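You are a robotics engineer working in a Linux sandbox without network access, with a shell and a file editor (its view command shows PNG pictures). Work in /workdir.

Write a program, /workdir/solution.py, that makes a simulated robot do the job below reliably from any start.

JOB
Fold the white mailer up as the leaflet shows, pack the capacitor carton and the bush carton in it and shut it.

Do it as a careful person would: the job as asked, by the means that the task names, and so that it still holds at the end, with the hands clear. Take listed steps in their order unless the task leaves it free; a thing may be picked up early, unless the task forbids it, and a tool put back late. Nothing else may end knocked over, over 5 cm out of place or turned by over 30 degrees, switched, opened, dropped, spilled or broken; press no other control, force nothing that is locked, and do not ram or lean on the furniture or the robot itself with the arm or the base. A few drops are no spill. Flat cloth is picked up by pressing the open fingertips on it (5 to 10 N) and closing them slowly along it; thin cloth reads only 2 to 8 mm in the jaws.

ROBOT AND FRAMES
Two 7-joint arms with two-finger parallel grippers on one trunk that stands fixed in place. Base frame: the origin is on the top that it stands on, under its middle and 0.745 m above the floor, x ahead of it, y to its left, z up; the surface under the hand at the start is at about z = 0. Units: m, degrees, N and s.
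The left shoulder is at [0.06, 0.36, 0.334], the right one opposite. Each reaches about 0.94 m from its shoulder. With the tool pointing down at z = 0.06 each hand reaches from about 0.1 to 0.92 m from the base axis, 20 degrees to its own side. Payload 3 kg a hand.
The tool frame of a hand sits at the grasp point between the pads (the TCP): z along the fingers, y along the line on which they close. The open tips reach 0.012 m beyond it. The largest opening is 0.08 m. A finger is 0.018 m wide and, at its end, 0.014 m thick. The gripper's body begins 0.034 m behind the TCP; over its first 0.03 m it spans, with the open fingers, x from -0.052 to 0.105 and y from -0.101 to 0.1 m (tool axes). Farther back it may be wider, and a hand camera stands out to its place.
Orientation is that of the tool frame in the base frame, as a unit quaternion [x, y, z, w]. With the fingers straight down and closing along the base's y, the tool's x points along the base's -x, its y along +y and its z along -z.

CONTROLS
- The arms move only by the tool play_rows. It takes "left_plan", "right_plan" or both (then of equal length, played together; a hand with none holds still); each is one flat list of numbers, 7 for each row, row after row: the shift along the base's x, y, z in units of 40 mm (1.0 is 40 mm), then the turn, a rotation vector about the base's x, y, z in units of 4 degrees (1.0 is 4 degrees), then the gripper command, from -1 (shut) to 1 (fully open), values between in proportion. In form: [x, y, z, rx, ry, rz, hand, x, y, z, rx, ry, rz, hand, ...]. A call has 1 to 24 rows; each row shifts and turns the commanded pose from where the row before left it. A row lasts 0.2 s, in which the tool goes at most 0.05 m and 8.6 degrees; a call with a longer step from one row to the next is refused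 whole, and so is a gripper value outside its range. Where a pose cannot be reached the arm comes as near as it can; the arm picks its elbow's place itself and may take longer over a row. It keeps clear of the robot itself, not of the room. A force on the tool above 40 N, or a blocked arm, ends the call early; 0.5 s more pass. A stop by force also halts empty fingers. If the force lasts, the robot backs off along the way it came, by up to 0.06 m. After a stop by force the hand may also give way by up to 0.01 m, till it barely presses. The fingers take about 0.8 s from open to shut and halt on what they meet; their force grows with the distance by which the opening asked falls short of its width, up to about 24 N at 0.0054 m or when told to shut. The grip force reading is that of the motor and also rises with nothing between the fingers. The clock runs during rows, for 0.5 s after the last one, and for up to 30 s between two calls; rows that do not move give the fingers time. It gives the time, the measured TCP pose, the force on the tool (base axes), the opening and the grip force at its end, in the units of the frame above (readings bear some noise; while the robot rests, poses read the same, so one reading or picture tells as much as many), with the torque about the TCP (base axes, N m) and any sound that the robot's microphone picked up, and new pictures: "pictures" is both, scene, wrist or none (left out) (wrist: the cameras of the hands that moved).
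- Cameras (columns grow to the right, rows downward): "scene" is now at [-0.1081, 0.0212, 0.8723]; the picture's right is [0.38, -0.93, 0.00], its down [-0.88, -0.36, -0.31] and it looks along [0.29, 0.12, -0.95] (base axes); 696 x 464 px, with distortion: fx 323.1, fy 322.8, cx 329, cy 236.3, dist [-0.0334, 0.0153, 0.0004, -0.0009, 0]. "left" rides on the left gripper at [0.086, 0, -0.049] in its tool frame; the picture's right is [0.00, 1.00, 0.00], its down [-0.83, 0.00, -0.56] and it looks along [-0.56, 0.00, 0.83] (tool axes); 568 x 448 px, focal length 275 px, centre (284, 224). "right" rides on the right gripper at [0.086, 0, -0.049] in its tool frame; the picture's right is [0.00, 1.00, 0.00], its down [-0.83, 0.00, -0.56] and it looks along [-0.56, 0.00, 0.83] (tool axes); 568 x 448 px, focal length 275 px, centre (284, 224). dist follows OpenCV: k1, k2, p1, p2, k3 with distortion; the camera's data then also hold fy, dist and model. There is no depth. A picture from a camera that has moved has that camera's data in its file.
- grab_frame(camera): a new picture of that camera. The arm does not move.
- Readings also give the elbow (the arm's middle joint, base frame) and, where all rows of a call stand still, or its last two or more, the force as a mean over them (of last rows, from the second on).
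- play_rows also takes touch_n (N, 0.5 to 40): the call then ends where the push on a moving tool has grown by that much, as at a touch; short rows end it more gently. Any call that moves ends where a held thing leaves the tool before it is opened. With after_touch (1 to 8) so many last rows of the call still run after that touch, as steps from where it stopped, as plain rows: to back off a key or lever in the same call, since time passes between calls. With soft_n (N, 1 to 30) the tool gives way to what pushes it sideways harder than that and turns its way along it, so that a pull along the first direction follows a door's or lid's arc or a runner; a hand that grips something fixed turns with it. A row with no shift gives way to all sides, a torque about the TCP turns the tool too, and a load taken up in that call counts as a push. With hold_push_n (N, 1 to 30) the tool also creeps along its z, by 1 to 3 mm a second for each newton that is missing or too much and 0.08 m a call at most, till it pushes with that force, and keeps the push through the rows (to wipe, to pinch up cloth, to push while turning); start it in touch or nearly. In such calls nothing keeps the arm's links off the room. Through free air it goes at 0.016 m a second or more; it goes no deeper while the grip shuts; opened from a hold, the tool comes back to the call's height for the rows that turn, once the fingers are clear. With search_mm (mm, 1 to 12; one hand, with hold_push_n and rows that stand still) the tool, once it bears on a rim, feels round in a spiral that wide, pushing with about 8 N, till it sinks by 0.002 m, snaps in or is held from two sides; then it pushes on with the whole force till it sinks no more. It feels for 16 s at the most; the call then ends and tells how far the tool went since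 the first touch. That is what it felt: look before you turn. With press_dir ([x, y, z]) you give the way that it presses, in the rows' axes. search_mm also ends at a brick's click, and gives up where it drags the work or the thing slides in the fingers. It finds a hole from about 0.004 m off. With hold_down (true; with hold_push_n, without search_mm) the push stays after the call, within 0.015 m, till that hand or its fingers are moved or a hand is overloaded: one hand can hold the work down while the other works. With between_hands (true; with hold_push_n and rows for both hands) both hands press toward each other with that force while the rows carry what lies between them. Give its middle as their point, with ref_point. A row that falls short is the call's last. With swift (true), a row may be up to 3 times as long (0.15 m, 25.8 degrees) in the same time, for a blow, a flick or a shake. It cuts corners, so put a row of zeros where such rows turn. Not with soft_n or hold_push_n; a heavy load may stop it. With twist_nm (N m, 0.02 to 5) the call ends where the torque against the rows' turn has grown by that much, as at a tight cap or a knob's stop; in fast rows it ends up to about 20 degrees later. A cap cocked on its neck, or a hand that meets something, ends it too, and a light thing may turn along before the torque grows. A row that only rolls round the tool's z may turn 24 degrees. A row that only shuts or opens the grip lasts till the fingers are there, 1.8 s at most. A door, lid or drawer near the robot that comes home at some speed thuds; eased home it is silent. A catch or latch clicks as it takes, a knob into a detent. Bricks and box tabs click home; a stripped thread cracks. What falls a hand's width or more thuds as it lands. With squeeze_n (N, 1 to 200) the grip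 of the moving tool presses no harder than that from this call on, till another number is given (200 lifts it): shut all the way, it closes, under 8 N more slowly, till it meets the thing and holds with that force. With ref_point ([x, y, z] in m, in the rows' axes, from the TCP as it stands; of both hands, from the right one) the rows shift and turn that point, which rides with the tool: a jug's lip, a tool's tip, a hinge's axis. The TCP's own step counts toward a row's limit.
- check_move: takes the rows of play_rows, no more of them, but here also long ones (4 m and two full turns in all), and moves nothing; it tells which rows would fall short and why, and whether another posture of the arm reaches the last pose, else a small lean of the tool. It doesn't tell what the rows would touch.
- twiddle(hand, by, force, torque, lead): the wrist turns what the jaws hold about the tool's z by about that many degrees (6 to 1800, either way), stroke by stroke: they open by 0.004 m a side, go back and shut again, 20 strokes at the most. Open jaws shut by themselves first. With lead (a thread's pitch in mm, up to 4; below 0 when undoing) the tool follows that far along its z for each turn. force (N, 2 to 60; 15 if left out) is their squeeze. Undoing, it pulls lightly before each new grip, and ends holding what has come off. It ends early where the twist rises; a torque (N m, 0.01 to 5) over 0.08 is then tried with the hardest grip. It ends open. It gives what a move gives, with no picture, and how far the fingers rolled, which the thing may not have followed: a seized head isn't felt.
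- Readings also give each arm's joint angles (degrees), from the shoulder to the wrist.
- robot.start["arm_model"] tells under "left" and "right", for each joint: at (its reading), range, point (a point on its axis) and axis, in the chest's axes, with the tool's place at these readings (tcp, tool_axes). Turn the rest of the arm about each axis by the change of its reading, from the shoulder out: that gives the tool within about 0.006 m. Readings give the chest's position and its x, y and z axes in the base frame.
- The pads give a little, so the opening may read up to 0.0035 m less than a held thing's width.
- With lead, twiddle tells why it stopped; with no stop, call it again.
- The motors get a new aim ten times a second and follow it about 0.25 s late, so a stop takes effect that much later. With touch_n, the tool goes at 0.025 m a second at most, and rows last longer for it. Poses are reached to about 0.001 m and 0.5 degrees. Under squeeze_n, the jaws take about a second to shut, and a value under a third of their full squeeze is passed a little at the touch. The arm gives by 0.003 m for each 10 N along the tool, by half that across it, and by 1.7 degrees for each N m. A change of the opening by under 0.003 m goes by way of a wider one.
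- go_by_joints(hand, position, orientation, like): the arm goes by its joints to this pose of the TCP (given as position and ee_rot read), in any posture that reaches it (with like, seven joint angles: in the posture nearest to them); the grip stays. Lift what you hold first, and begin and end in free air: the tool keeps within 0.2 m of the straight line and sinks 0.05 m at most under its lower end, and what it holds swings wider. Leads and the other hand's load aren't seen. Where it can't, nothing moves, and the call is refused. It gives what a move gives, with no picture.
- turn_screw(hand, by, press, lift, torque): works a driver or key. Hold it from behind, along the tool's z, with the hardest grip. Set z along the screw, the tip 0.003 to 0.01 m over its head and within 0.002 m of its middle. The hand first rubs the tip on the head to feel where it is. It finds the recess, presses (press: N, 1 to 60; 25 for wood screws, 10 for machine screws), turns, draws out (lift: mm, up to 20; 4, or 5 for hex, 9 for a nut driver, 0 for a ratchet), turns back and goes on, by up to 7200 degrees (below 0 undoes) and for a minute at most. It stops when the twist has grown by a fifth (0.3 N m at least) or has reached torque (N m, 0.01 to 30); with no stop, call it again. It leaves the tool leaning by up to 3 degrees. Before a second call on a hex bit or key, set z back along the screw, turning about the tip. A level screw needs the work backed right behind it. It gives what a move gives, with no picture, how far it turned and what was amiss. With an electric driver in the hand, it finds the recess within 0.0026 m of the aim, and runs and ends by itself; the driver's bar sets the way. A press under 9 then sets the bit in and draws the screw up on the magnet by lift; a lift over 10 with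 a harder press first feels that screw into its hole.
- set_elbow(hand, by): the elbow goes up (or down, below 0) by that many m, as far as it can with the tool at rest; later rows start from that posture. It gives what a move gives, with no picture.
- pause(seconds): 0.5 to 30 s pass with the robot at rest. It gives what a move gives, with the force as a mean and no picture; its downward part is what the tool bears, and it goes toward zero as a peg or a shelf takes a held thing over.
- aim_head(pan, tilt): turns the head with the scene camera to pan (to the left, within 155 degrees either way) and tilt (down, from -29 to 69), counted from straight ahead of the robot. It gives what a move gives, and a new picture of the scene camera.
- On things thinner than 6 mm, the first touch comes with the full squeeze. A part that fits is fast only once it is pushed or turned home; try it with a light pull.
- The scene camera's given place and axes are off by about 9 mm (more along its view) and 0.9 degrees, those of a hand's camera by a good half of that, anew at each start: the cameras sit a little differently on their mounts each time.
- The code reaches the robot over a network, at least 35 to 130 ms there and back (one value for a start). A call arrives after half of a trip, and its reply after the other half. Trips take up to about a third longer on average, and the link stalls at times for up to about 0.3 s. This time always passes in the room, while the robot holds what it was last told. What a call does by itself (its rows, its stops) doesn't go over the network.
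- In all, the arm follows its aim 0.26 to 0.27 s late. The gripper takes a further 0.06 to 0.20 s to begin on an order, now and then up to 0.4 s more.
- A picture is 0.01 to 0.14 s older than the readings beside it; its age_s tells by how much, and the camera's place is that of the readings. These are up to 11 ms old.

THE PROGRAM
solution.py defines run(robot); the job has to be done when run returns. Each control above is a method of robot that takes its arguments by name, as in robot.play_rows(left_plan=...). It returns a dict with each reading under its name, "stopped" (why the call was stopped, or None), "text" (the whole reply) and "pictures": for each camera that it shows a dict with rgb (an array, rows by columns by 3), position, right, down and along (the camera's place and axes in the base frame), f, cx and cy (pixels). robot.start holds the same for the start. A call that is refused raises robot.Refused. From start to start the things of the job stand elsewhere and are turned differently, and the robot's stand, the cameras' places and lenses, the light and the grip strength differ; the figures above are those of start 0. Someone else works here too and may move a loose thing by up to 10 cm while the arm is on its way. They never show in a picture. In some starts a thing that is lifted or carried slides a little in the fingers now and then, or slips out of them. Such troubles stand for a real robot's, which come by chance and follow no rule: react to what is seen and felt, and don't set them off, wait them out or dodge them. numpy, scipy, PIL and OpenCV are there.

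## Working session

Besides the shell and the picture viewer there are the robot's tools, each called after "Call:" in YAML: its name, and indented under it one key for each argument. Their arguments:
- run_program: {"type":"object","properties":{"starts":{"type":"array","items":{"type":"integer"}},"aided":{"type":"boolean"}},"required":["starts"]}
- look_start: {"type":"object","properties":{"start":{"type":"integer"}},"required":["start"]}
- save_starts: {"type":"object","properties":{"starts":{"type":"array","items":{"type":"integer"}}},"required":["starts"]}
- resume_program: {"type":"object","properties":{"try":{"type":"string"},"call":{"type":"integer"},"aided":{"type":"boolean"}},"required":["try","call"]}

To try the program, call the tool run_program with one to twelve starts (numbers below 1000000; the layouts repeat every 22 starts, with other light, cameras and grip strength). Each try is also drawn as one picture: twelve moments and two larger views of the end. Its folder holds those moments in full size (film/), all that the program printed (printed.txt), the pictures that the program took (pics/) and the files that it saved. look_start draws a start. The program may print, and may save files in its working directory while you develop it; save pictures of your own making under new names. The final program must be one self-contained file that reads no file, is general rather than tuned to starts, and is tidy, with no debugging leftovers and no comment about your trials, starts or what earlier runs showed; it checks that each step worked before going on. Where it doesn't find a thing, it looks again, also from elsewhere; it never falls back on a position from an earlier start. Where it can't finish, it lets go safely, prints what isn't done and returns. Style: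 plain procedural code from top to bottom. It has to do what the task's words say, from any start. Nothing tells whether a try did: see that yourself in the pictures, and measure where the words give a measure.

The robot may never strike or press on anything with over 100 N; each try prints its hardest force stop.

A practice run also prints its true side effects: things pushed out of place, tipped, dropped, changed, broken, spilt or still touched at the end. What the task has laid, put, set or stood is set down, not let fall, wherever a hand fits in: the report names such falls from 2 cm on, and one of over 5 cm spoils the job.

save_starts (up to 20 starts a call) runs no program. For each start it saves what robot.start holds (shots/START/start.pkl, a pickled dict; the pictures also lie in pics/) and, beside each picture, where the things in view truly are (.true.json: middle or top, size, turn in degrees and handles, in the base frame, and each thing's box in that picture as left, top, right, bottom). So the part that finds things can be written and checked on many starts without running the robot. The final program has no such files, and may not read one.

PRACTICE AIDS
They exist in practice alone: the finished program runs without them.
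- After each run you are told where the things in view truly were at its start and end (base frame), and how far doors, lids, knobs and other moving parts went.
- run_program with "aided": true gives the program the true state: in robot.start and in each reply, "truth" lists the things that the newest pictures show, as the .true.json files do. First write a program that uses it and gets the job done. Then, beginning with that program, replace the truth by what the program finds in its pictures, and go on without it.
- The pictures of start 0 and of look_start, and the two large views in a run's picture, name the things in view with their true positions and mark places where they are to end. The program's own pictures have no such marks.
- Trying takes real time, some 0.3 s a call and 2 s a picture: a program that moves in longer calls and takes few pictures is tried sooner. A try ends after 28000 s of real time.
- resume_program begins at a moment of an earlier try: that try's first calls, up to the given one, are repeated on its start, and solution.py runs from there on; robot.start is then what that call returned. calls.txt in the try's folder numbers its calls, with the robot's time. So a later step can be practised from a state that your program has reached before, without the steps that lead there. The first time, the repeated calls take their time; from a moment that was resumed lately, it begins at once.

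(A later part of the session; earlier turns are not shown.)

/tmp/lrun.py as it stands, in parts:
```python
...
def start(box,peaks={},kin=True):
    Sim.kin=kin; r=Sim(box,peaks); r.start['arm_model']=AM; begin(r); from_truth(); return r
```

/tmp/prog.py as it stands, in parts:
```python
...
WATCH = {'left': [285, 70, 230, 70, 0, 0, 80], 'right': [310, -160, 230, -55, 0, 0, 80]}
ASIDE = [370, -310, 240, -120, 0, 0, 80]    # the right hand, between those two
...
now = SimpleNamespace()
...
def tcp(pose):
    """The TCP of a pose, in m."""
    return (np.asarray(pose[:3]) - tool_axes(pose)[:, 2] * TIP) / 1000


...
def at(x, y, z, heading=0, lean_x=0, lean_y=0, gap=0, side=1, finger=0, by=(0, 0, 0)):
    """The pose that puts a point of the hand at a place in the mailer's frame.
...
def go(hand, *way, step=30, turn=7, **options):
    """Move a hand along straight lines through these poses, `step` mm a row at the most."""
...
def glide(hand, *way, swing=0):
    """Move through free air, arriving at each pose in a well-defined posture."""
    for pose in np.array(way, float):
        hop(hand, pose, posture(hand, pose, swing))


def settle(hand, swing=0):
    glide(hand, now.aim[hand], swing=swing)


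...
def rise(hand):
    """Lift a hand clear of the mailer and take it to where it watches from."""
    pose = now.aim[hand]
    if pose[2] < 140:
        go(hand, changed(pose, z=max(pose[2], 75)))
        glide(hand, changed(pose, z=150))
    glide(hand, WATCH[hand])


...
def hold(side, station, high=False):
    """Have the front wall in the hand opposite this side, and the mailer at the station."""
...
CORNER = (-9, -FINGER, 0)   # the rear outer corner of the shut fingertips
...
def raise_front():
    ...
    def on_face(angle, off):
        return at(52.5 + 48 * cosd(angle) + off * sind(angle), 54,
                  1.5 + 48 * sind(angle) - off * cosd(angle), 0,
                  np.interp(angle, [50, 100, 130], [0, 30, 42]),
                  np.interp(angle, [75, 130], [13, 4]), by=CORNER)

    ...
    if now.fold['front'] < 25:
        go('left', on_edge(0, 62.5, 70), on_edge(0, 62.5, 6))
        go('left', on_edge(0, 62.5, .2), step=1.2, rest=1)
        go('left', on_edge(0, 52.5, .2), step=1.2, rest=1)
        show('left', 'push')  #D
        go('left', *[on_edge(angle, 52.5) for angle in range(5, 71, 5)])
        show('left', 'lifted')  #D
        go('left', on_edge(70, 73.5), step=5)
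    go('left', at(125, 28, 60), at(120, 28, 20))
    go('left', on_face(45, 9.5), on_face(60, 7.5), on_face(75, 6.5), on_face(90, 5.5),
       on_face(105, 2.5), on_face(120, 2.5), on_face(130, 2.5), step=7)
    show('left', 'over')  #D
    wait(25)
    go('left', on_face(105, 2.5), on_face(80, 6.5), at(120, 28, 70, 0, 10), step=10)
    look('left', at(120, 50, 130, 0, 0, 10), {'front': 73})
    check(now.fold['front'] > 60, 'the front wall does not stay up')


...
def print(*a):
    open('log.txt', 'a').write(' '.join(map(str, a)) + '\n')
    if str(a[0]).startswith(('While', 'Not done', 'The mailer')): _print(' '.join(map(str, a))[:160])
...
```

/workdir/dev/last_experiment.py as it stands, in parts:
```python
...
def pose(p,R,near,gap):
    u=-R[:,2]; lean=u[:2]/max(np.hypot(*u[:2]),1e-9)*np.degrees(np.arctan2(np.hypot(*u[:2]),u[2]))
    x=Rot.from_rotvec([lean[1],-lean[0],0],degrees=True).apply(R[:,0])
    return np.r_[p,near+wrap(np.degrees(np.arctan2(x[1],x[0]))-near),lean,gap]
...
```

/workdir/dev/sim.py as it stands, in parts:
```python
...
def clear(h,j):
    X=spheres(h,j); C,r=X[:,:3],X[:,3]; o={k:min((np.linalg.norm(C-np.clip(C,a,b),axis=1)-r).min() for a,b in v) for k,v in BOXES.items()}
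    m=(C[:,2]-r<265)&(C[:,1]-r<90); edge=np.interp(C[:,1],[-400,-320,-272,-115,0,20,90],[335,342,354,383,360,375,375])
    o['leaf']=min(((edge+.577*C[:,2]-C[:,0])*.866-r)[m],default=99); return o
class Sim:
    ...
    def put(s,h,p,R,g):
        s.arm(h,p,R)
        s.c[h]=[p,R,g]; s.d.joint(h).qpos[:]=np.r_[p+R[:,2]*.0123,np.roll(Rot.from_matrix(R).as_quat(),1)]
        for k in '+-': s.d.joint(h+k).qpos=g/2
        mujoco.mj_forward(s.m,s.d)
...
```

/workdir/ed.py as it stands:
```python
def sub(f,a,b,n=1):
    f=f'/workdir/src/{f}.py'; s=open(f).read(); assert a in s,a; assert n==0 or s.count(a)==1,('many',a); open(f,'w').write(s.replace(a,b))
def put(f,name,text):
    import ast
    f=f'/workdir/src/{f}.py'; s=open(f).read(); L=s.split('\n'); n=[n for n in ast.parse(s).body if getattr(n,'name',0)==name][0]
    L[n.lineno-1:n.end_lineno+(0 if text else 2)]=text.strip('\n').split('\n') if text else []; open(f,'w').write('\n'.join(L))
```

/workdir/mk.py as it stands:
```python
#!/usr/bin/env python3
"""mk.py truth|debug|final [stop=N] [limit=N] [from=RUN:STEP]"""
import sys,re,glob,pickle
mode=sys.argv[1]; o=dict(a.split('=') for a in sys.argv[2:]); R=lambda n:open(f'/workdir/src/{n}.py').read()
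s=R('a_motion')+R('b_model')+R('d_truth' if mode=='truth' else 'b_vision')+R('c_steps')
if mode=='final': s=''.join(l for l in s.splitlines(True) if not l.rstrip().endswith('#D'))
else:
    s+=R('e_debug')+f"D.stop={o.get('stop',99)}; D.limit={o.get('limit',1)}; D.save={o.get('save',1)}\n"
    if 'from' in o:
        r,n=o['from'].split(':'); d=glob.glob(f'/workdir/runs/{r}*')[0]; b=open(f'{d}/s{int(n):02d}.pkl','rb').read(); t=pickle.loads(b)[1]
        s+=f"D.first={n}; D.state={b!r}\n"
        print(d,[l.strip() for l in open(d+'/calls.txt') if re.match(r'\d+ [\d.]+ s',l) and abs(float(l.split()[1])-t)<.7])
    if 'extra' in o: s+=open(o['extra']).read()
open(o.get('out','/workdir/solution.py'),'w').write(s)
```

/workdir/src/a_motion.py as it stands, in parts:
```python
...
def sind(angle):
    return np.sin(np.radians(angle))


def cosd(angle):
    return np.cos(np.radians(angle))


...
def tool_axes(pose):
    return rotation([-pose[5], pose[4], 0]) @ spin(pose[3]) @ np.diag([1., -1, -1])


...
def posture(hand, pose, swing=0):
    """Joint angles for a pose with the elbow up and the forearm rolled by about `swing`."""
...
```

```bash
cd /workdir; sed -n 338,396p src/c_steps.py; cat src/d_truth.py src/e_debug.py; cat /tmp/t.py /tmp/lrun.py
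```

```text
def raise_side(side):
    """Curl the inner wall up by its edge, grip it, and pull the outer wall up with it."""
    def edge(y, z, gap=80, heading=-9, x=30):
        return at(x, y, z, heading, 1, 4.5, gap, side, finger=-1, by=(9, 0, 0))

    def gripped(angle, lean, gap=0):
        return at(27, 91 - angle / 30 + 59.5 * cosd(angle) + 48 * sind(lean),
                  1.5 + 59.5 * sind(angle) + 47 * cosd(lean), 0, 0, lean, gap, side)

    hand = HAND[side]
    hold(side, SIDE_STATION[side])
    look(hand)
    glide(hand, edge(190, 110), edge(200, 40), swing=-30)
    go(hand, edge(220, 15), edge(220, 6))
    go(hand, edge(220, -.5), step=1.2, rest=1)
    go(hand, edge(211, .3), step=1.5)
    show(hand, 'edge')  #D
    arc = [edge(88 + (123 - angle / 8) * cosd(angle), .6 + (123 - angle / 8) * sind(angle))
           for angle in [0] * 6 + [.5, *range(1, 10), *range(10, 25, 2)]]
    play({hand: arc}, hold_push_n=5.5, press_dir=(spin(now.box[2]) @ [0, -side, 0]).tolist())
    now.aim[hand][:6] = measured(hand)[:6]
    show(hand, 'arc')  #D
    go(hand, edge(188, 54, 66, -6, 33), edge(174, 55, 50, -3, 36), edge(162, 53, 38, 0, 36),
       *[edge(155, 51, gap, 0, 36) for gap in (30, 20, 10, 0)], step=5)
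    show(hand, 'curl')  #D
    clamp(hand)
    go(hand, *[gripped(angle, max(6 - .6 * angle, -14)) for angle in range(6, 61, 6)],
       gripped(70, -12), gripped(86, -8), rest=10, holding=True)
    show(hand, 'pulled')  #D
    go(hand, gripped(70, -6), gripped(60, 0), gripped(48, 4))
    set_gap(hand, 30)
    go(hand, changed(now.aim[hand], z=130))
    look(hand, expected={('outer', side): 40, ('top', side): 32, ('inner', side): 8})
    check(now.fold['outer', side] > 25, 'the side wall does not stay up')


def roll_side(side):
    """Roll the inner wall over the ears and pinch it home till its tabs catch in the slots."""
    def push(y, z, gap=36, x=-2, lean=0):
        return at(x, y, z, 0, 0, lean, gap, side, finger=1, by=(0, FINGER, 0))

    hand, holder = HAND[side], HAND[-side]
    hold(side, SIDE_STATION[side])
    look(hand)
    glide(hand, push(175, 130, 4, 30, -6), push(175, 78, 4, 30, -6))
    go(hand, push(150, 80, 8, 23, -5), push(120, 92, 20, 12, -3), push(95, 100, 30, 3, -1),
       push(75, 100), push(62, 94, 44), step=10)
    show(hand, 'rolled')  #D
    go(hand, push(50, 76, 52), push(45, 60, 54), push(44, 50, 54), step=5, touch_n=20)
    go(hand, push(42, 44, 38), push(41, 26), step=6, rest=1)
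    show(hand, 'astride')  #D
    propped = now.fold['back'] < 80 and ('inner', -side) not in now.latched
    if propped:     # the foot of the robot's post stands the back wall upright, ear and all
        go(holder, changed(now.aim[holder], lean_y=0))
        carry([175, -25, 0], holder, hand)
        carry([108, -18, 0], holder, hand)
        show(hand, 'propped')  #D


def snap(camera, tag=''):
    r = now.robot.grab_frame(camera=camera); take_truth(r); save_view(r, camera, tag); return r
def from_truth():
    now.box = true_box()
    for k, v in true_folds().items(): now.fold[k] = v
def look(hand, pose=None, expected=None, still=False):
    pose = np.array(WATCH[hand] if pose is None else pose, float)
    if np.abs(pose - now.aim[hand]).max() > 1: glide(hand, pose)
    now.fold.update(expected or {})
    before = now.box.copy(); snap(hand, expected); from_truth()
    check(not still or np.linalg.norm(now.box[:2] - before[:2]) < 15, 'the mailer has been moved')
def find_mailer(): snap('scene'); from_truth()
def calibrate(hand):
    side = SIDE[hand]
    if hand == 'right': glide('left', PARK['left']); glide('right', ASIDE)
    for x, y, heading in ((100, 0, 90), (100, 0, 0), (80, 120, 20)):
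        look(hand, [*(now.box[:2] + [x, y]), 170, side * heading, 0, 0, 80])
    if hand == 'right': glide('right', ASIDE)
def spot_carton(name, camera):
    snap(camera, name); t = D.T.get(name)
    if not t: return False
    now.cartons[name] = SimpleNamespace(place=np.array([t['centre'][0]*1000, t['centre'][1]*1000, t['yaw']]), size=CARTONS[name]); return True
def search_carton(name):
    for c in ('scene', 'left', 'right'):
        if spot_carton(name, c) and name == 'bush carton': return
def find_carton(name):
    approach(now.cartons[name].place); spot_carton(name, 'right')


import pickle
np.set_printoptions(precision=1, suppress=True, linewidth=220)
D = SimpleNamespace(T={}, seen=set(), n=0, calls=0, log=[], step='', stop=99, troubles=0, limit=1, save=True)
class Halt(BaseException): pass
TN = {'front': 'front wall', 'back': 'back wall', 'lid': 'lid', 'tuck': 'tuck flap'}
for _s, _n in ((1, 'right '), (-1, 'left ')):
    TN.update({(k, _s): _n + v for k, v in (('front ear', 'front ear'), ('back ear', 'back ear'), ('outer', 'outer wall'), ('top', 'wall top'), ('inner', 'inner wall'), ('wing', 'lid wing'))})
def short(k): return {'front': 'F', 'back': 'B'}.get(k, k) if isinstance(k, str) else ''.join(w[0] for w in k[0].split()) + '+-'[k[1] < 0]
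_print = print
def print(*a):
    open('log.txt', 'a').write(' '.join(map(str, a)) + '\n')
    if str(a[0]).startswith(('While', 'Not done', 'The mailer')): _print(' '.join(map(str, a))[:160])
def take_truth(r):
    D.seen = set()
    for t in r.get('truth', []):
        n = t['name'].replace('white mailer ', ''); o = D.T.get(n, t); D.T[n] = t; D.seen.add(n)
        if 'now' not in t and 'centre' in t and n != 'white mailer' and 'carton' not in n and np.linalg.norm(np.subtract(o['centre'], t['centre'])) > .003: print('   MOVED', n, o['centre'], t['centre'])
def true_box():
    t = D.T['white mailer']; return np.array([t['centre'][0]*1000, t['centre'][1]*1000, wrap(t['yaw']-90)])
def true_folds(): return {k: D.T[n]['now'] for k, n in TN.items() if n in D.seen}
def save_view(r, camera, tag):
    D.n += 1
    if 'pictures' in r and D.save:
        p = dict(r['pictures'][camera]); p['rgb'] = cv2.imencode('.png', p['rgb'])[1]
        pickle.dump(dict(pic=p, camera=camera, tag=tag, step=D.step, truth=dict(D.T), seen=D.seen, aim={h: measured(h) for h in SIDE}, box=now.box, fold=dict(now.fold), reading={k: v for k, v in now.reading.items() if k not in ('pictures', 'truth')}, mounts=now.mounts, cartons=now.cartons, holder=now.holder), open(f'v{D.n:03d}.pkl', 'wb'))
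def debug_reply(r):
    take_truth(r); open('texts.txt', 'a').write(r['text'] + '\n====\n')
    odd = [l[:170] for l in r['text'].split('\n') if any(w in l for w in ('short', 'sound', 'leant', 'heard', 'stopped'))]
    if odd: print('   !!', odd)
def show(h, tag=''):
    m = measured(h); t = D.T.get('white mailer'); I = lambda v: ','.join(f'{x:.0f}' for x in v); f = true_folds()
    last = D.__dict__.setdefault('last', {}); ch = {k: v for k, v in f.items() if abs(v - last.get(k, 0)) > 1.5}; last.update(ch)
    print(' ', tag, h[0], I(in_box(m)[:3]), 'F', I(force(h)), f'w{m[6]:.0f}', ' '.join(f'{short(k)}={v:.0f}' for k, v in ch.items()), f"@{I(true_box())} t{t.get('tilt')}" if t else '', 'J', I(now.reading[h + '_joint angles']), now.robot.contacts() if hasattr(now.robot, 'contacts') else '')
def debug_step(n, title):
    if hasattr(now.robot, 'contacts'): print('   ', now.robot.contacts())
    n += D.first; D.step = title; print(n, title, 't', now.reading.get('time_s'), 'box', now.box)
    pickle.dump(({k: v for k, v in now.__dict__.items() if k not in ('robot', 'reading')}, now.reading.get('time_s')), open(f's{n:02d}.pkl', 'wb'))
    if n >= D.stop: raise Halt
def debug_trouble():
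    for h in SIDE: show(h, 'TROUBLE')
    D.troubles += 1
    if D.troubles >= D.limit: raise Halt
D.first = 0; D.state = None
_run, _begin = run, begin
def begin(robot):
    take_truth(robot.start)
    if not D.state: return _begin(robot)
    now.robot = robot; now.reading = robot.pause(seconds=.5); now.__dict__.update(pickle.loads(D.state)[0])
def run(robot):
    del STEPS[:D.first]
    try: _run(robot)
    except Halt: pass
exec(open('/tmp/lrun.py').read())
r=start((192,-112,0)); check=lambda *a:0; from_truth=lambda:0
now.cartons={'capacitor carton':SimpleNamespace(place=np.array([175,195,-40.]),size=(62,40,18)),'bush carton':SimpleNamespace(place=np.array([290,-610,20.]),size=(55,36,17))}
spot_carton=lambda *a:True
def show(h,tag=''): print('  ',tag,np.round(now.reading[h+'_joint angles']).astype(int).tolist(),re.sub(r' !~.:\d+','',r.contacts()))
park(); r.contacts()
for t,f,*a in STEPS[2:]:
    print(t); f(*a); print('      ',re.sub(r' !~.:\d+','',r.contacts()))
import sys,os; sys.path.insert(0,'/workdir/dev'); os.makedirs('/tmp/w',exist_ok=True); os.chdir('/tmp/w')
from sim import Sim
exec(open('/tmp/prog.py').read()); print=_print
import re
AM=eval(re.search(r'^AM = (.*)$',open('/workdir/dev/lib1.py').read(),re.M).group(1))
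Sim.check_move=lambda s,**k:{'text':''}
def start(box,peaks={},kin=True):
    Sim.kin=kin; r=Sim(box,peaks); r.start['arm_model']=AM; begin(r); from_truth(); return r
```

```bash
cd /workdir; python3 - <<'E'
from ed import *
sub('c_steps',"""    go('left', at(125, 28, 60), at(120, 28, 20))
""","""    go('left', at(125, 40, 60, 0, 0, 10))
    settle('left', 20)
    go('left', at(120, 40, 20, 0, 0, 13))
""")
sub('c_steps',"""                  np.interp(angle, [75, 130], [13, 4]), by=CORNER)""","""                  np.interp(angle, [75, 130], [13, 10]), by=CORNER)""")
sub('c_steps',"""    glide(hand, WATCH[hand])
    hold(side, [235, -20 - 45 * side, 0], high=True)""","""    if not now.holder:
        glide('right', ASIDE)
    hold(side, [235, -20 - 45 * side, 0], high=True)""")
E
./mk.py truth out=/tmp/prog.py; sed -i 's/STEPS\[2:\]/STEPS[int(sys.argv[1]):int(sys.argv[2])]/' /tmp/t.py; time python3 /tmp/t.py 2 8
```

```text
measuring the left camera
       
placing the blank
       
measuring the right camera
       
raising the front wall
   press [54, 20, 24, 167, 45, -6, 32]  !Lpole:7 !Rj4:173 !Rpost:5
   push [43, 31, 15, 142, 2, -2, -127]  !Lpole:1 !gap-3L.bulgeR.wrist !Lleaf:-23
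   lifted [26, 23, 33, 145, 7, 9, -131]  !Lleaf:-14 !gap-7L.bulgeR.wrist
   over [30, 31, 26, 131, 38, 46, -158]  !gap-45L.bulgeR.wrist !Lleaf:-12
        !gap-5L.bulgeR.wrist !Lleaf:2
creasing the back wall
   press [54, 21, 30, 168, 48, -9, 35]  !Rpost:3
   push [51, 29, 13, 145, 0, -5, -119]  !gap4L.bulgeR.wrist
   tipped [5, 28, 55, 144, 12, 22, -134]  !gap-1L.bulgeR.wrist
        !gap1L.bulgeR.wrist !Lpole:0 !Rpost:3 !Rj4:174
raising the back wall
   press [59, 30, -43, 164, -62, -23, 61]  !Rleaf:-4
   wing [-34, 21, 77, 160, -57, 5, 7] 
   over [61, 21, -16, 134, 54, 66, -86]  !Rleaf:-2 !Rj4:173 !Lpole:4 !Lleaf:-1
        !Lpole:4
real	0m1.991s
user	0m1.861s
sys	0m0.091s
```

```bash
cd /workdir; sed -n 1,200p dev/sim.py | cut -c1-260 | grep -n "kin\|pole\|gap\|leaf\|def " | head -70; cat dev/post.py | cut -c1-240 | head -60
```

```text
2:import re, numpy as np, mujoco, cv2, pickle, kin
5:def prism(p,z0=-1.5,z1=1.5): return [(x,y,z) for x,y in p for z in (z0,z1)]
6:def rect(x0,x1,y0,y1): return [(x0,y0),(x1,y0),(x1,y1),(x0,y1)]
17:def blk(x0,x1,y0,y1,h0,h1): return prism(rect(x0,x1,y0,y1),-h0,-h1)
21:def build():
23:    def g(n,v,ex=''):
27:    def body(P):
39:BOXES={'pole':[((365,150,-99),(900,190,530)),((415,100,-99),(900,140,530)),((415,200,-99),(900,240,530)),((-900,-590,-99),(-65,-550,530))],'shelf':[((440,400,-99),(900,900,900))],'post':[((-22,-22,0),(22,22,900))],'shirt':[((230,190,0),(400,400,60))]}
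40:def spheres(h,j):
41:    p,R,P,A=kin.fk(h,np.radians(j)); P=P*1000; sg=1 if h=='right' else -1; e=P[4]+A[4]*384*np.sign((P[3]-P[4])@A[4]); L=lambda a,b,r,n=6:[np.r_[a+(b-a)*t,r] for t in np.linspace(0,1,n)]
45:def clear(h,j):
48:    o['leaf']=min(((edge+.577*C[:,2]-C[:,0])*.866-r)[m],default=99); return o
52:    def __init__(s,box=(240,0,0),peaks={},hands=None):
59:    def save(s,f): pickle.dump((s.d.qpos,s.peak,s.c,s.j),open(f'/tmp/{f}.pk','wb'))
60:    def load(s,f): s.d.qpos[:],s.peak,s.c,s.j=pickle.load(open(f'/tmp/{f}.pk','rb')); s.crease(); mujoco.mj_forward(s.m,s.d); s.start=s.reply(); return s
61:    def arm(s,h,p,R):
62:        s.j[h],e,P=kin.ik(h,p,R,s.j[h]); j=s.j[h]; W=lambda k,v:s.warn.__setitem__(k,max(v,s.warn.get(k,0))); t=h[0].upper()
69:        s.d.mocap_pos[int(h=='right')]=P[4]+kin.fk(h,np.radians(j))[3][5]*(.08 if h=='right' else -.08)
70:    def gaps(s):
73:        if 0!=d<min(.03,s.warn.get('gap',(1,))[0]): s.warn['gap']=(d,s.m.geom(a).name+s.m.geom(b).name)
74:    def put(s,h,p,R,g):
79:    def crease(s):
81:    kin=False
82:    def run(s,to,n=100):
83:        if s.kin:
85:            return s.gaps()
89:        m1=d.mocap_pos.copy(); s.gaps()
104:    def reply(s):
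112:    def play_rows(s,left_plan=None,right_plan=None,squeeze_n=None,**kw):
119:    def go_by_joints(s,hand,position,orientation,like=None): 
124:    def pause(s,seconds): s.run({},100); return s.reply()
125:    def grab_frame(s,camera): return s.reply()
126:    def contacts(s):
128:        o=' '.join(f'{ab(a)}/{ab(b)}:{f:.1f}' for (a,b),f in sorted(s.con.items()) if f>.15 and (a[:2]!=b[:2] or a[1]!='.') and not re.search(s.hide,ab(a)+'/'+ab(b))); s.con={}; o+=''.join(f' !{k}'+(f'{v[0]*1000:.0f}{v[1]}' if k=='gap' else f':{v:.0f}') for k,
129:    def draw(s,tag='',views=((0,8),(90,8),(35,35)),size=320,sc=1.0,at=(0,0,60)):
141:    def write(s,f='/tmp/v.png'): n=min(len(v) for v in s.views); cv2.imwrite(f,np.hstack([v[:n] for v in s.views[-5:]]))
import sys; sys.path.insert(0,'/workdir/dev')
from kin import *
exec(open('/workdir/dev/lib1.py').read())
def sols(h,q,n=60,seed=0):
    rng=np.random.default_rng(seed); out=[]
    p,R=tcp(q),axes(q); sh=np.array([.06,.36*SIDE[h]]); az=-SIDE[h]*np.degrees(np.arctan2(*(p[:2]-sh)[::-1]))
    for j5 in range(-160,161,20):
        best=None
        for k in range(6):
            q0=[az+rng.normal()*20,10+rng.normal()*15,rng.normal()*15,150,j5,rng.normal()*20,rng.uniform(-200,110)]
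            j,e,P=ik(h,p,R,q0,w=[1,1,1,1,0,1,1])
            c=abs(j[2])+abs(j[1]-10)
            if e<1e-3 and P[3][2]>0.4 and (best is None or c<best[0]): best=(c,j,P)
        if best: print('  ',np.round(best[1]).astype(int),'elbow',np.round(best[2][3]*1000),'wrist',np.round(best[2][4]*1000))
if __name__=='__main__':
    for a in sys.argv[2:]:
        q=np.array(eval(a),float); print(q); sols(sys.argv[1],np.r_[q,np.zeros(7-len(q))])
```

```bash
cd /workdir; sed -n 36,80p dev/sim.py | cut -c1-330; sed -n 104,126p dev/sim.py | cut -c1-300
```

```text
        W+='</body>'; E+=f'<joint joint1="{h}+" joint2="{h}-"/>'
    x=f'<mujoco><compiler angle="radian"/><option timestep="0.002" integrator="implicitfast" cone="elliptic" impratio="50" noslip_iterations="4"><flag multiccd="enable"/></option><default><geom friction="0.35" solref="0.006 1" solimp="0.97 0.995 0.001"/></default><asset>{"".join(A)}</asset><worldbody><geom name="table" friction=
    return mujoco.MjModel.from_xml_string(x),M
BOXES={'pole':[((365,150,-99),(900,190,530)),((415,100,-99),(900,140,530)),((415,200,-99),(900,240,530)),((-900,-590,-99),(-65,-550,530))],'shelf':[((440,400,-99),(900,900,900))],'post':[((-22,-22,0),(22,22,900))],'shirt':[((230,190,0),(400,400,60))]}
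def spheres(h,j):
    p,R,P,A=kin.fk(h,np.radians(j)); P=P*1000; sg=1 if h=='right' else -1; e=P[4]+A[4]*384*np.sign((P[3]-P[4])@A[4]); L=lambda a,b,r,n=6:[np.r_[a+(b-a)*t,r] for t in np.linspace(0,1,n)]
    tip=p*1000+R[:,2]*12.3; side=A[5]*sg
    out=L(P[1],P[2],60)+L(P[3]-55*A[3],P[3]+55*A[3],56,3)+L(e,(e+P[4])/2,58)+L((e+P[4])/2+70*side,P[4]+95*side,30)+L(P[4],P[4]+80*side,52,3)+L(tip-R[:,2]*125,tip-R[:,2]*240,44,4)
    return np.array(out+[np.r_[tip+R@v,0] for k in ('body','block','cam') for v in HAND[k]]+[np.r_[tip,9]])
def clear(h,j):
    X=spheres(h,j); C,r=X[:,:3],X[:,3]; o={k:min((np.linalg.norm(C-np.clip(C,a,b),axis=1)-r).min() for a,b in v) for k,v in BOXES.items()}
    m=(C[:,2]-r<265)&(C[:,1]-r<90); edge=np.interp(C[:,1],[-400,-320,-272,-115,0,20,90],[335,342,354,383,360,375,375])
    o['leaf']=min(((edge+.577*C[:,2]-C[:,0])*.866-r)[m],default=99); return o
class Sim:
    class Refused(Exception): pass
    hide='tip./(front$|floor|.outer|.inner|.wing)|ear/.(outer|walltop|inner)'
    def __init__(s,box=(240,0,0),peaks={},hands=None):
        s.m,s.M=build(); s.d=d=mujoco.MjData(s.m); s.c={}; s.con={}; s.views=[]; s.sq={'left':24,'right':24}; s.j={'left':[0,0,0,130,0,50,-90],'right':[0,0,0,130,0,50,0]}; s.warn={}
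        d.qpos[:3]=box[0]/1000,box[1]/1000,.0015; d.qpos[3:7]=np.roll(Rot.from_euler('z',box[2],degrees=True).as_quat(),1)
        s.J=[s.m.joint(P[0]) for P in PAN[1:]]; s.qa=np.array([j.qposadr[0] for j in s.J]); s.ji=np.array([j.id for j in s.J]); s.My=np.array([P[4]*0.78e-3 for P in PAN[1:]])
        s.peak=np.radians([peaks.get(P[0],10) for P in PAN[1:]]); s.crease(); d.qpos[s.qa]=s.m.qpos_spring[s.qa]
        for h,y in (('left',.3),('right',-.38)): s.put(h,np.array([.48,y,.34]),Rot.from_euler('z',90 if y>0 else -180,degrees=True).as_matrix()@np.diag([1.,-1,-1]),.08)
        s.start=s.reply(); s.warn={}
    def save(s,f): pickle.dump((s.d.qpos,s.peak,s.c,s.j),open(f'/tmp/{f}.pk','wb'))
    def load(s,f): s.d.qpos[:],s.peak,s.c,s.j=pickle.load(open(f'/tmp/{f}.pk','rb')); s.crease(); mujoco.mj_forward(s.m,s.d); s.start=s.reply(); return s
    def arm(s,h,p,R):
        s.j[h],e,P=kin.ik(h,p,R,s.j[h]); j=s.j[h]; W=lambda k,v:s.warn.__setitem__(k,max(v,s.warn.get(k,0))); t=h[0].upper()
        if e>1e-3: W(t+'-SHORT',e*1000)
        if j[3]>172.5: W(t+'j4',j[3])
        if j[5]<-27: W(t+'j6-',-j[5])
        if abs(j[4])>75: W(t+'j5',abs(j[4]))
        for k,v in clear(h,j).items():
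            if v<12: s.warn[t+k]=min(v,s.warn.get(t+k,99))
        s.d.mocap_pos[int(h=='right')]=P[4]+kin.fk(h,np.radians(j))[3][5]*(.08 if h=='right' else -.08)
    def gaps(s):
        G={t:[s.m.geom(f'{t}.{k}').id for k in ('body','block','cam','wrist','bulge','fin+','fin-')] for t in 'LR'}
        d,a,b=min((mujoco.mj_geomDistance(s.m,s.d,a,b,.04,None),a,b) for a in G['L'] for b in G['R'])
        if 0!=d<min(.03,s.warn.get('gap',(1,))[0]): s.warn['gap']=(d,s.m.geom(a).name+s.m.geom(b).name)
    def put(s,h,p,R,g):
        s.arm(h,p,R)
        s.c[h]=[p,R,g]; s.d.joint(h).qpos[:]=np.r_[p+R[:,2]*.0123,np.roll(Rot.from_matrix(R).as_quat(),1)]
        for k in '+-': s.d.joint(h+k).qpos=g/2
        mujoco.mj_forward(s.m,s.d)
    def crease(s):
        s.peak=np.maximum(s.peak,s.d.qpos[s.qa]); rest=0.56*(s.peak-0.1745); s.m.qpos_spring[s.qa]=rest; s.m.jnt_stiffness[s.ji]=s.My/(s.peak-rest)
    def reply(s):
        d=s.d; r={'text':'','stopped':None,'chest position':[0,0,.334]}
        for h in s.c:
            b=d.body(h); R=b.xmat.reshape(3,3); p=b.xpos-R[:,2]*.0123; az=np.degrees(np.arctan2(R[1,0],R[0,0])); sg=1 if h=='left' else -1; az=(sg*az+110)%360-110
            r.update({h+'_position':p,h+'_ee_rot':Rot.from_matrix(R).as_quat(),h+'_width':float(d.joint(h+'+').qpos[0]+d.joint(h+'-').qpos[0]),h+'_ft_force':2700*(p-s.c[h][0]),h+'_joint angles':s.j[h],h+'_finger_force':20*(s.c[h][2]<1e-4)})
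        R=d.body('white mailer').xmat.reshape(3,3)
        r['truth']=[{'name':'white mailer','centre':d.qpos[:3].copy(),'yaw':90+np.degrees(np.arctan2(R[1,0],R[0,0])),'tilt':round(np.degrees(np.arccos(min(R[2,2],1))))}]+[{'name':j.name,'now':np.degrees(d.qpos[j.qposadr[0]])} for j in s.J]
        return r
    def play_rows(s,left_plan=None,right_plan=None,squeeze_n=None,**kw):
        pl={h:np.reshape(v,(-1,7)) for h,v in (('left',left_plan),('right',right_plan)) if v}
        if squeeze_n:
            for h in pl: s.sq[h]=min(squeeze_n,24)
        for i in range(len(next(iter(pl.values())))):
            s.run({h:[s.c[h][0]+v[i,:3]*.04,Rot.from_rotvec(v[i,3:6]*4,degrees=True).as_matrix()@s.c[h][1],(v[i,6]+1)*.04] for h,v in pl.items()})
        s.run({},200); return s.reply()
    def go_by_joints(s,hand,position,orientation,like=None): 
        s.j[hand]=like or s.j[hand]; p,R=np.array(position),Rot.from_quat(orientation).as_matrix()
        if np.linalg.norm(p-s.c[hand][0])<.04: s.run({hand:[p,R,s.c[hand][2]]}); s.warn['~'+hand[0]]=s.warn.get('~'+hand[0],0)+1
        else: s.put(hand,p,R,s.c[hand][2])
        return s.reply()
    def pause(s,seconds): s.run({},100); return s.reply()
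    def grab_frame(s,camera): return s.reply()
    def contacts(s):
```

```bash
cd /workdir; cat > /tmp/u.py <<'E'
exec(open('/tmp/lrun.py').read())
import sim,mujoco
r=start((192,-112,0))
def setp(h,pose,swing=0,j=None):
    r.j[h]=list(posture(h,pose,swing)) if j is None else j; r.put(h,tcp(pose),tool_axes(pose),pose[6]/1000)
def gap():
    G={t:[r.m.geom(f'{t}.{k}').id for k in ('body','block','cam','wrist','bulge','fin+','fin-')] for t in 'LR'}
    return min((mujoco.mj_geomDistance(r.m,r.d,a,b,.06,None)*1000) or 60 for a in G['L'] for b in G['R'])
def on_face(angle, off,y,hd,ly):
    return at(52.5 + 48 * cosd(angle) + off * sind(angle), y,1.5 + 48 * sind(angle) - off * cosd(angle), hd,np.interp(angle, [50, 100, 130], [0, 30, 42]),ly, by=CORNER)
if __name__=='__main__':
  setp('right',at(-38, 22, 0, -180, 4, gap=80),j=[54, 20, 24, 167, 45, -6, 32])
  for hd in (0,15):
   for ly in (4,13,20):
    for sw in (-40,-20,0,20,40):
      o=[]
      for a in (45,75,105,130):
        setp('left',on_face(a,3,54,hd,ly),sw); c=sim.clear('left',r.j['left']); o.append('%4.0f %4.0f %4.0f |'%(gap(),c['pole'],c['leaf']))
      print(hd,ly,sw,*o,np.round(r.j['left']).astype(int))
E
python3 /tmp/u.py
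```

```text
0 4 -40   11   53   19 |   -9   26   16 |    9   14   15 |   17   10   19 | [  28   33   28  128   29   48 -149]
0 4 -20   -6   78   19 |  -17   52   16 |    8   39   15 |   17   32   19 | [  36   31   21  128   34   50 -152]
0 4 0  -28  105   19 |  -20   79   16 |    7   61   15 |   17   51   19 | [  43   30   14  127   39   52 -155]
0 4 20  -50  115   19 |  -20  102   16 |    7   78   15 |   17   67   19 | [  50   30    8  127   42   54 -157]
0 4 40  -58  115   19 |  -20  110   16 |    8   93   15 |   17   82   19 | [  56   29    2  127   45   56 -159]
0 13 -40   25   31   16 |   16   -4   14 |   17   -6   14 |   19   -3   18 | [  21   33   34  133   37   42 -159]
0 13 -20   25   51   16 |   -2   21   14 |   16   25   14 |   19   21   18 | [  31   30   25  132   43   45 -163]
0 13 0   -3   74   16 |  -14   54   14 |   17   50   14 |   19   41   18 | [  39   29   17  131   48   48 -166]
0 13 20  -36   99   16 |  -15   86   14 |   18   68   14 |   19   57   18 | [  46   28   11  131   51   50 -168]
0 13 40  -52  107   16 |  -14  102   14 |   19   83   14 |   19   71   18 | [  52   28    5  131   54   52 -170]
0 20 -40   25   19   13 |   33  -23   12 |   29  -32   13 |   20   -8   17 | [  18   33   37  135   45   38 -169]
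0 20 -20   25   30   13 |   24  -13   12 |   27   19   13 |   20   16   17 | [  28   30   27  134   52   43 -173]
0 20 0   25   40   13 |   -2   15   12 |   29   45   13 |   20   35   17 | [  36   28   19  134   56   46 -176]
0 20 20   -2   48   13 |   -5   74   12 |   29   61   13 |   20   50   17 | [  43   27   13  133   59   48 -177]
0 20 40  -39   59   13 |   -1   80   12 |   29   61   13 |   20   59   17 | [  49   27    7  133   62   50 -179]
15 4 -40   14   50   17 |   -7   24   13 |   10   12   12 |   19    8   16 | [  28   33   28  128   29   48 -134]
15 4 -20   -4   75   17 |  -15   50   13 |    9   36   12 |   19   30   16 | [  36   31   21  128   34   50 -138]
15 4 0  -25  103   17 |  -20   76   13 |    8   58   12 |   19   48   16 | [  43   30   14  127   38   52 -141]
15 4 20  -47  116   17 |  -21  100   13 |    9   76   12 |   19   65   16 | [  49   30    7  127   42   54 -143]
15 4 40  -58  116   17 |  -21  118   13 |    9   91   12 |   19   79   16 | [  55   30    2  127   45   56 -145]
15 13 -40   30   29   12 |   18   -6   11 |   18   -9   11 |   22   -6   15 | [  21   33   34  133   36   42 -144]
15 13 -20   29   48   12 |   -0   18   11 |   18   23   11 |   22   19   15 | [  31   31   25  132   43   45 -149]
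15 13 0   -1   70   12 |  -13   51   11 |   19   47   11 |   22   38   15 | [  39   29   17  131   48   47 -151]
15 13 20  -34   96   12 |  -15   83   11 |   20   66   11 |   22   54   15 | [  45   28   11  131   51   50 -153]
15 13 40  -52  107   12 |  -14   98   11 |   21   80   11 |   22   69   15 | [  52   28    4  130   54   52 -155]
15 20 -40   32   16    9 |   36  -25    8 |   32  -32   10 |   23  -10   15 | [  18   33   36  135   45   38 -154]
15 20 -20   32   26    9 |   26  -15    8 |   29   16   10 |   23   14   15 | [  28   30   27  134   52   43 -159]
15 20 0   31   36    9 |   -0   12    8 |   32   42   10 |   23   32   15 | [  36   29   19  133   56   46 -161]
15 20 20   -0   45    9 |   -3   71    8 |   33   58   10 |   23   47   15 | [  43   28   12  133   59   48 -163]
15 20 40  -36   55    9 |    1   76    8 |   34   58   10 |   23   56   15 | [  49   28    6  133   62   50 -164]
```

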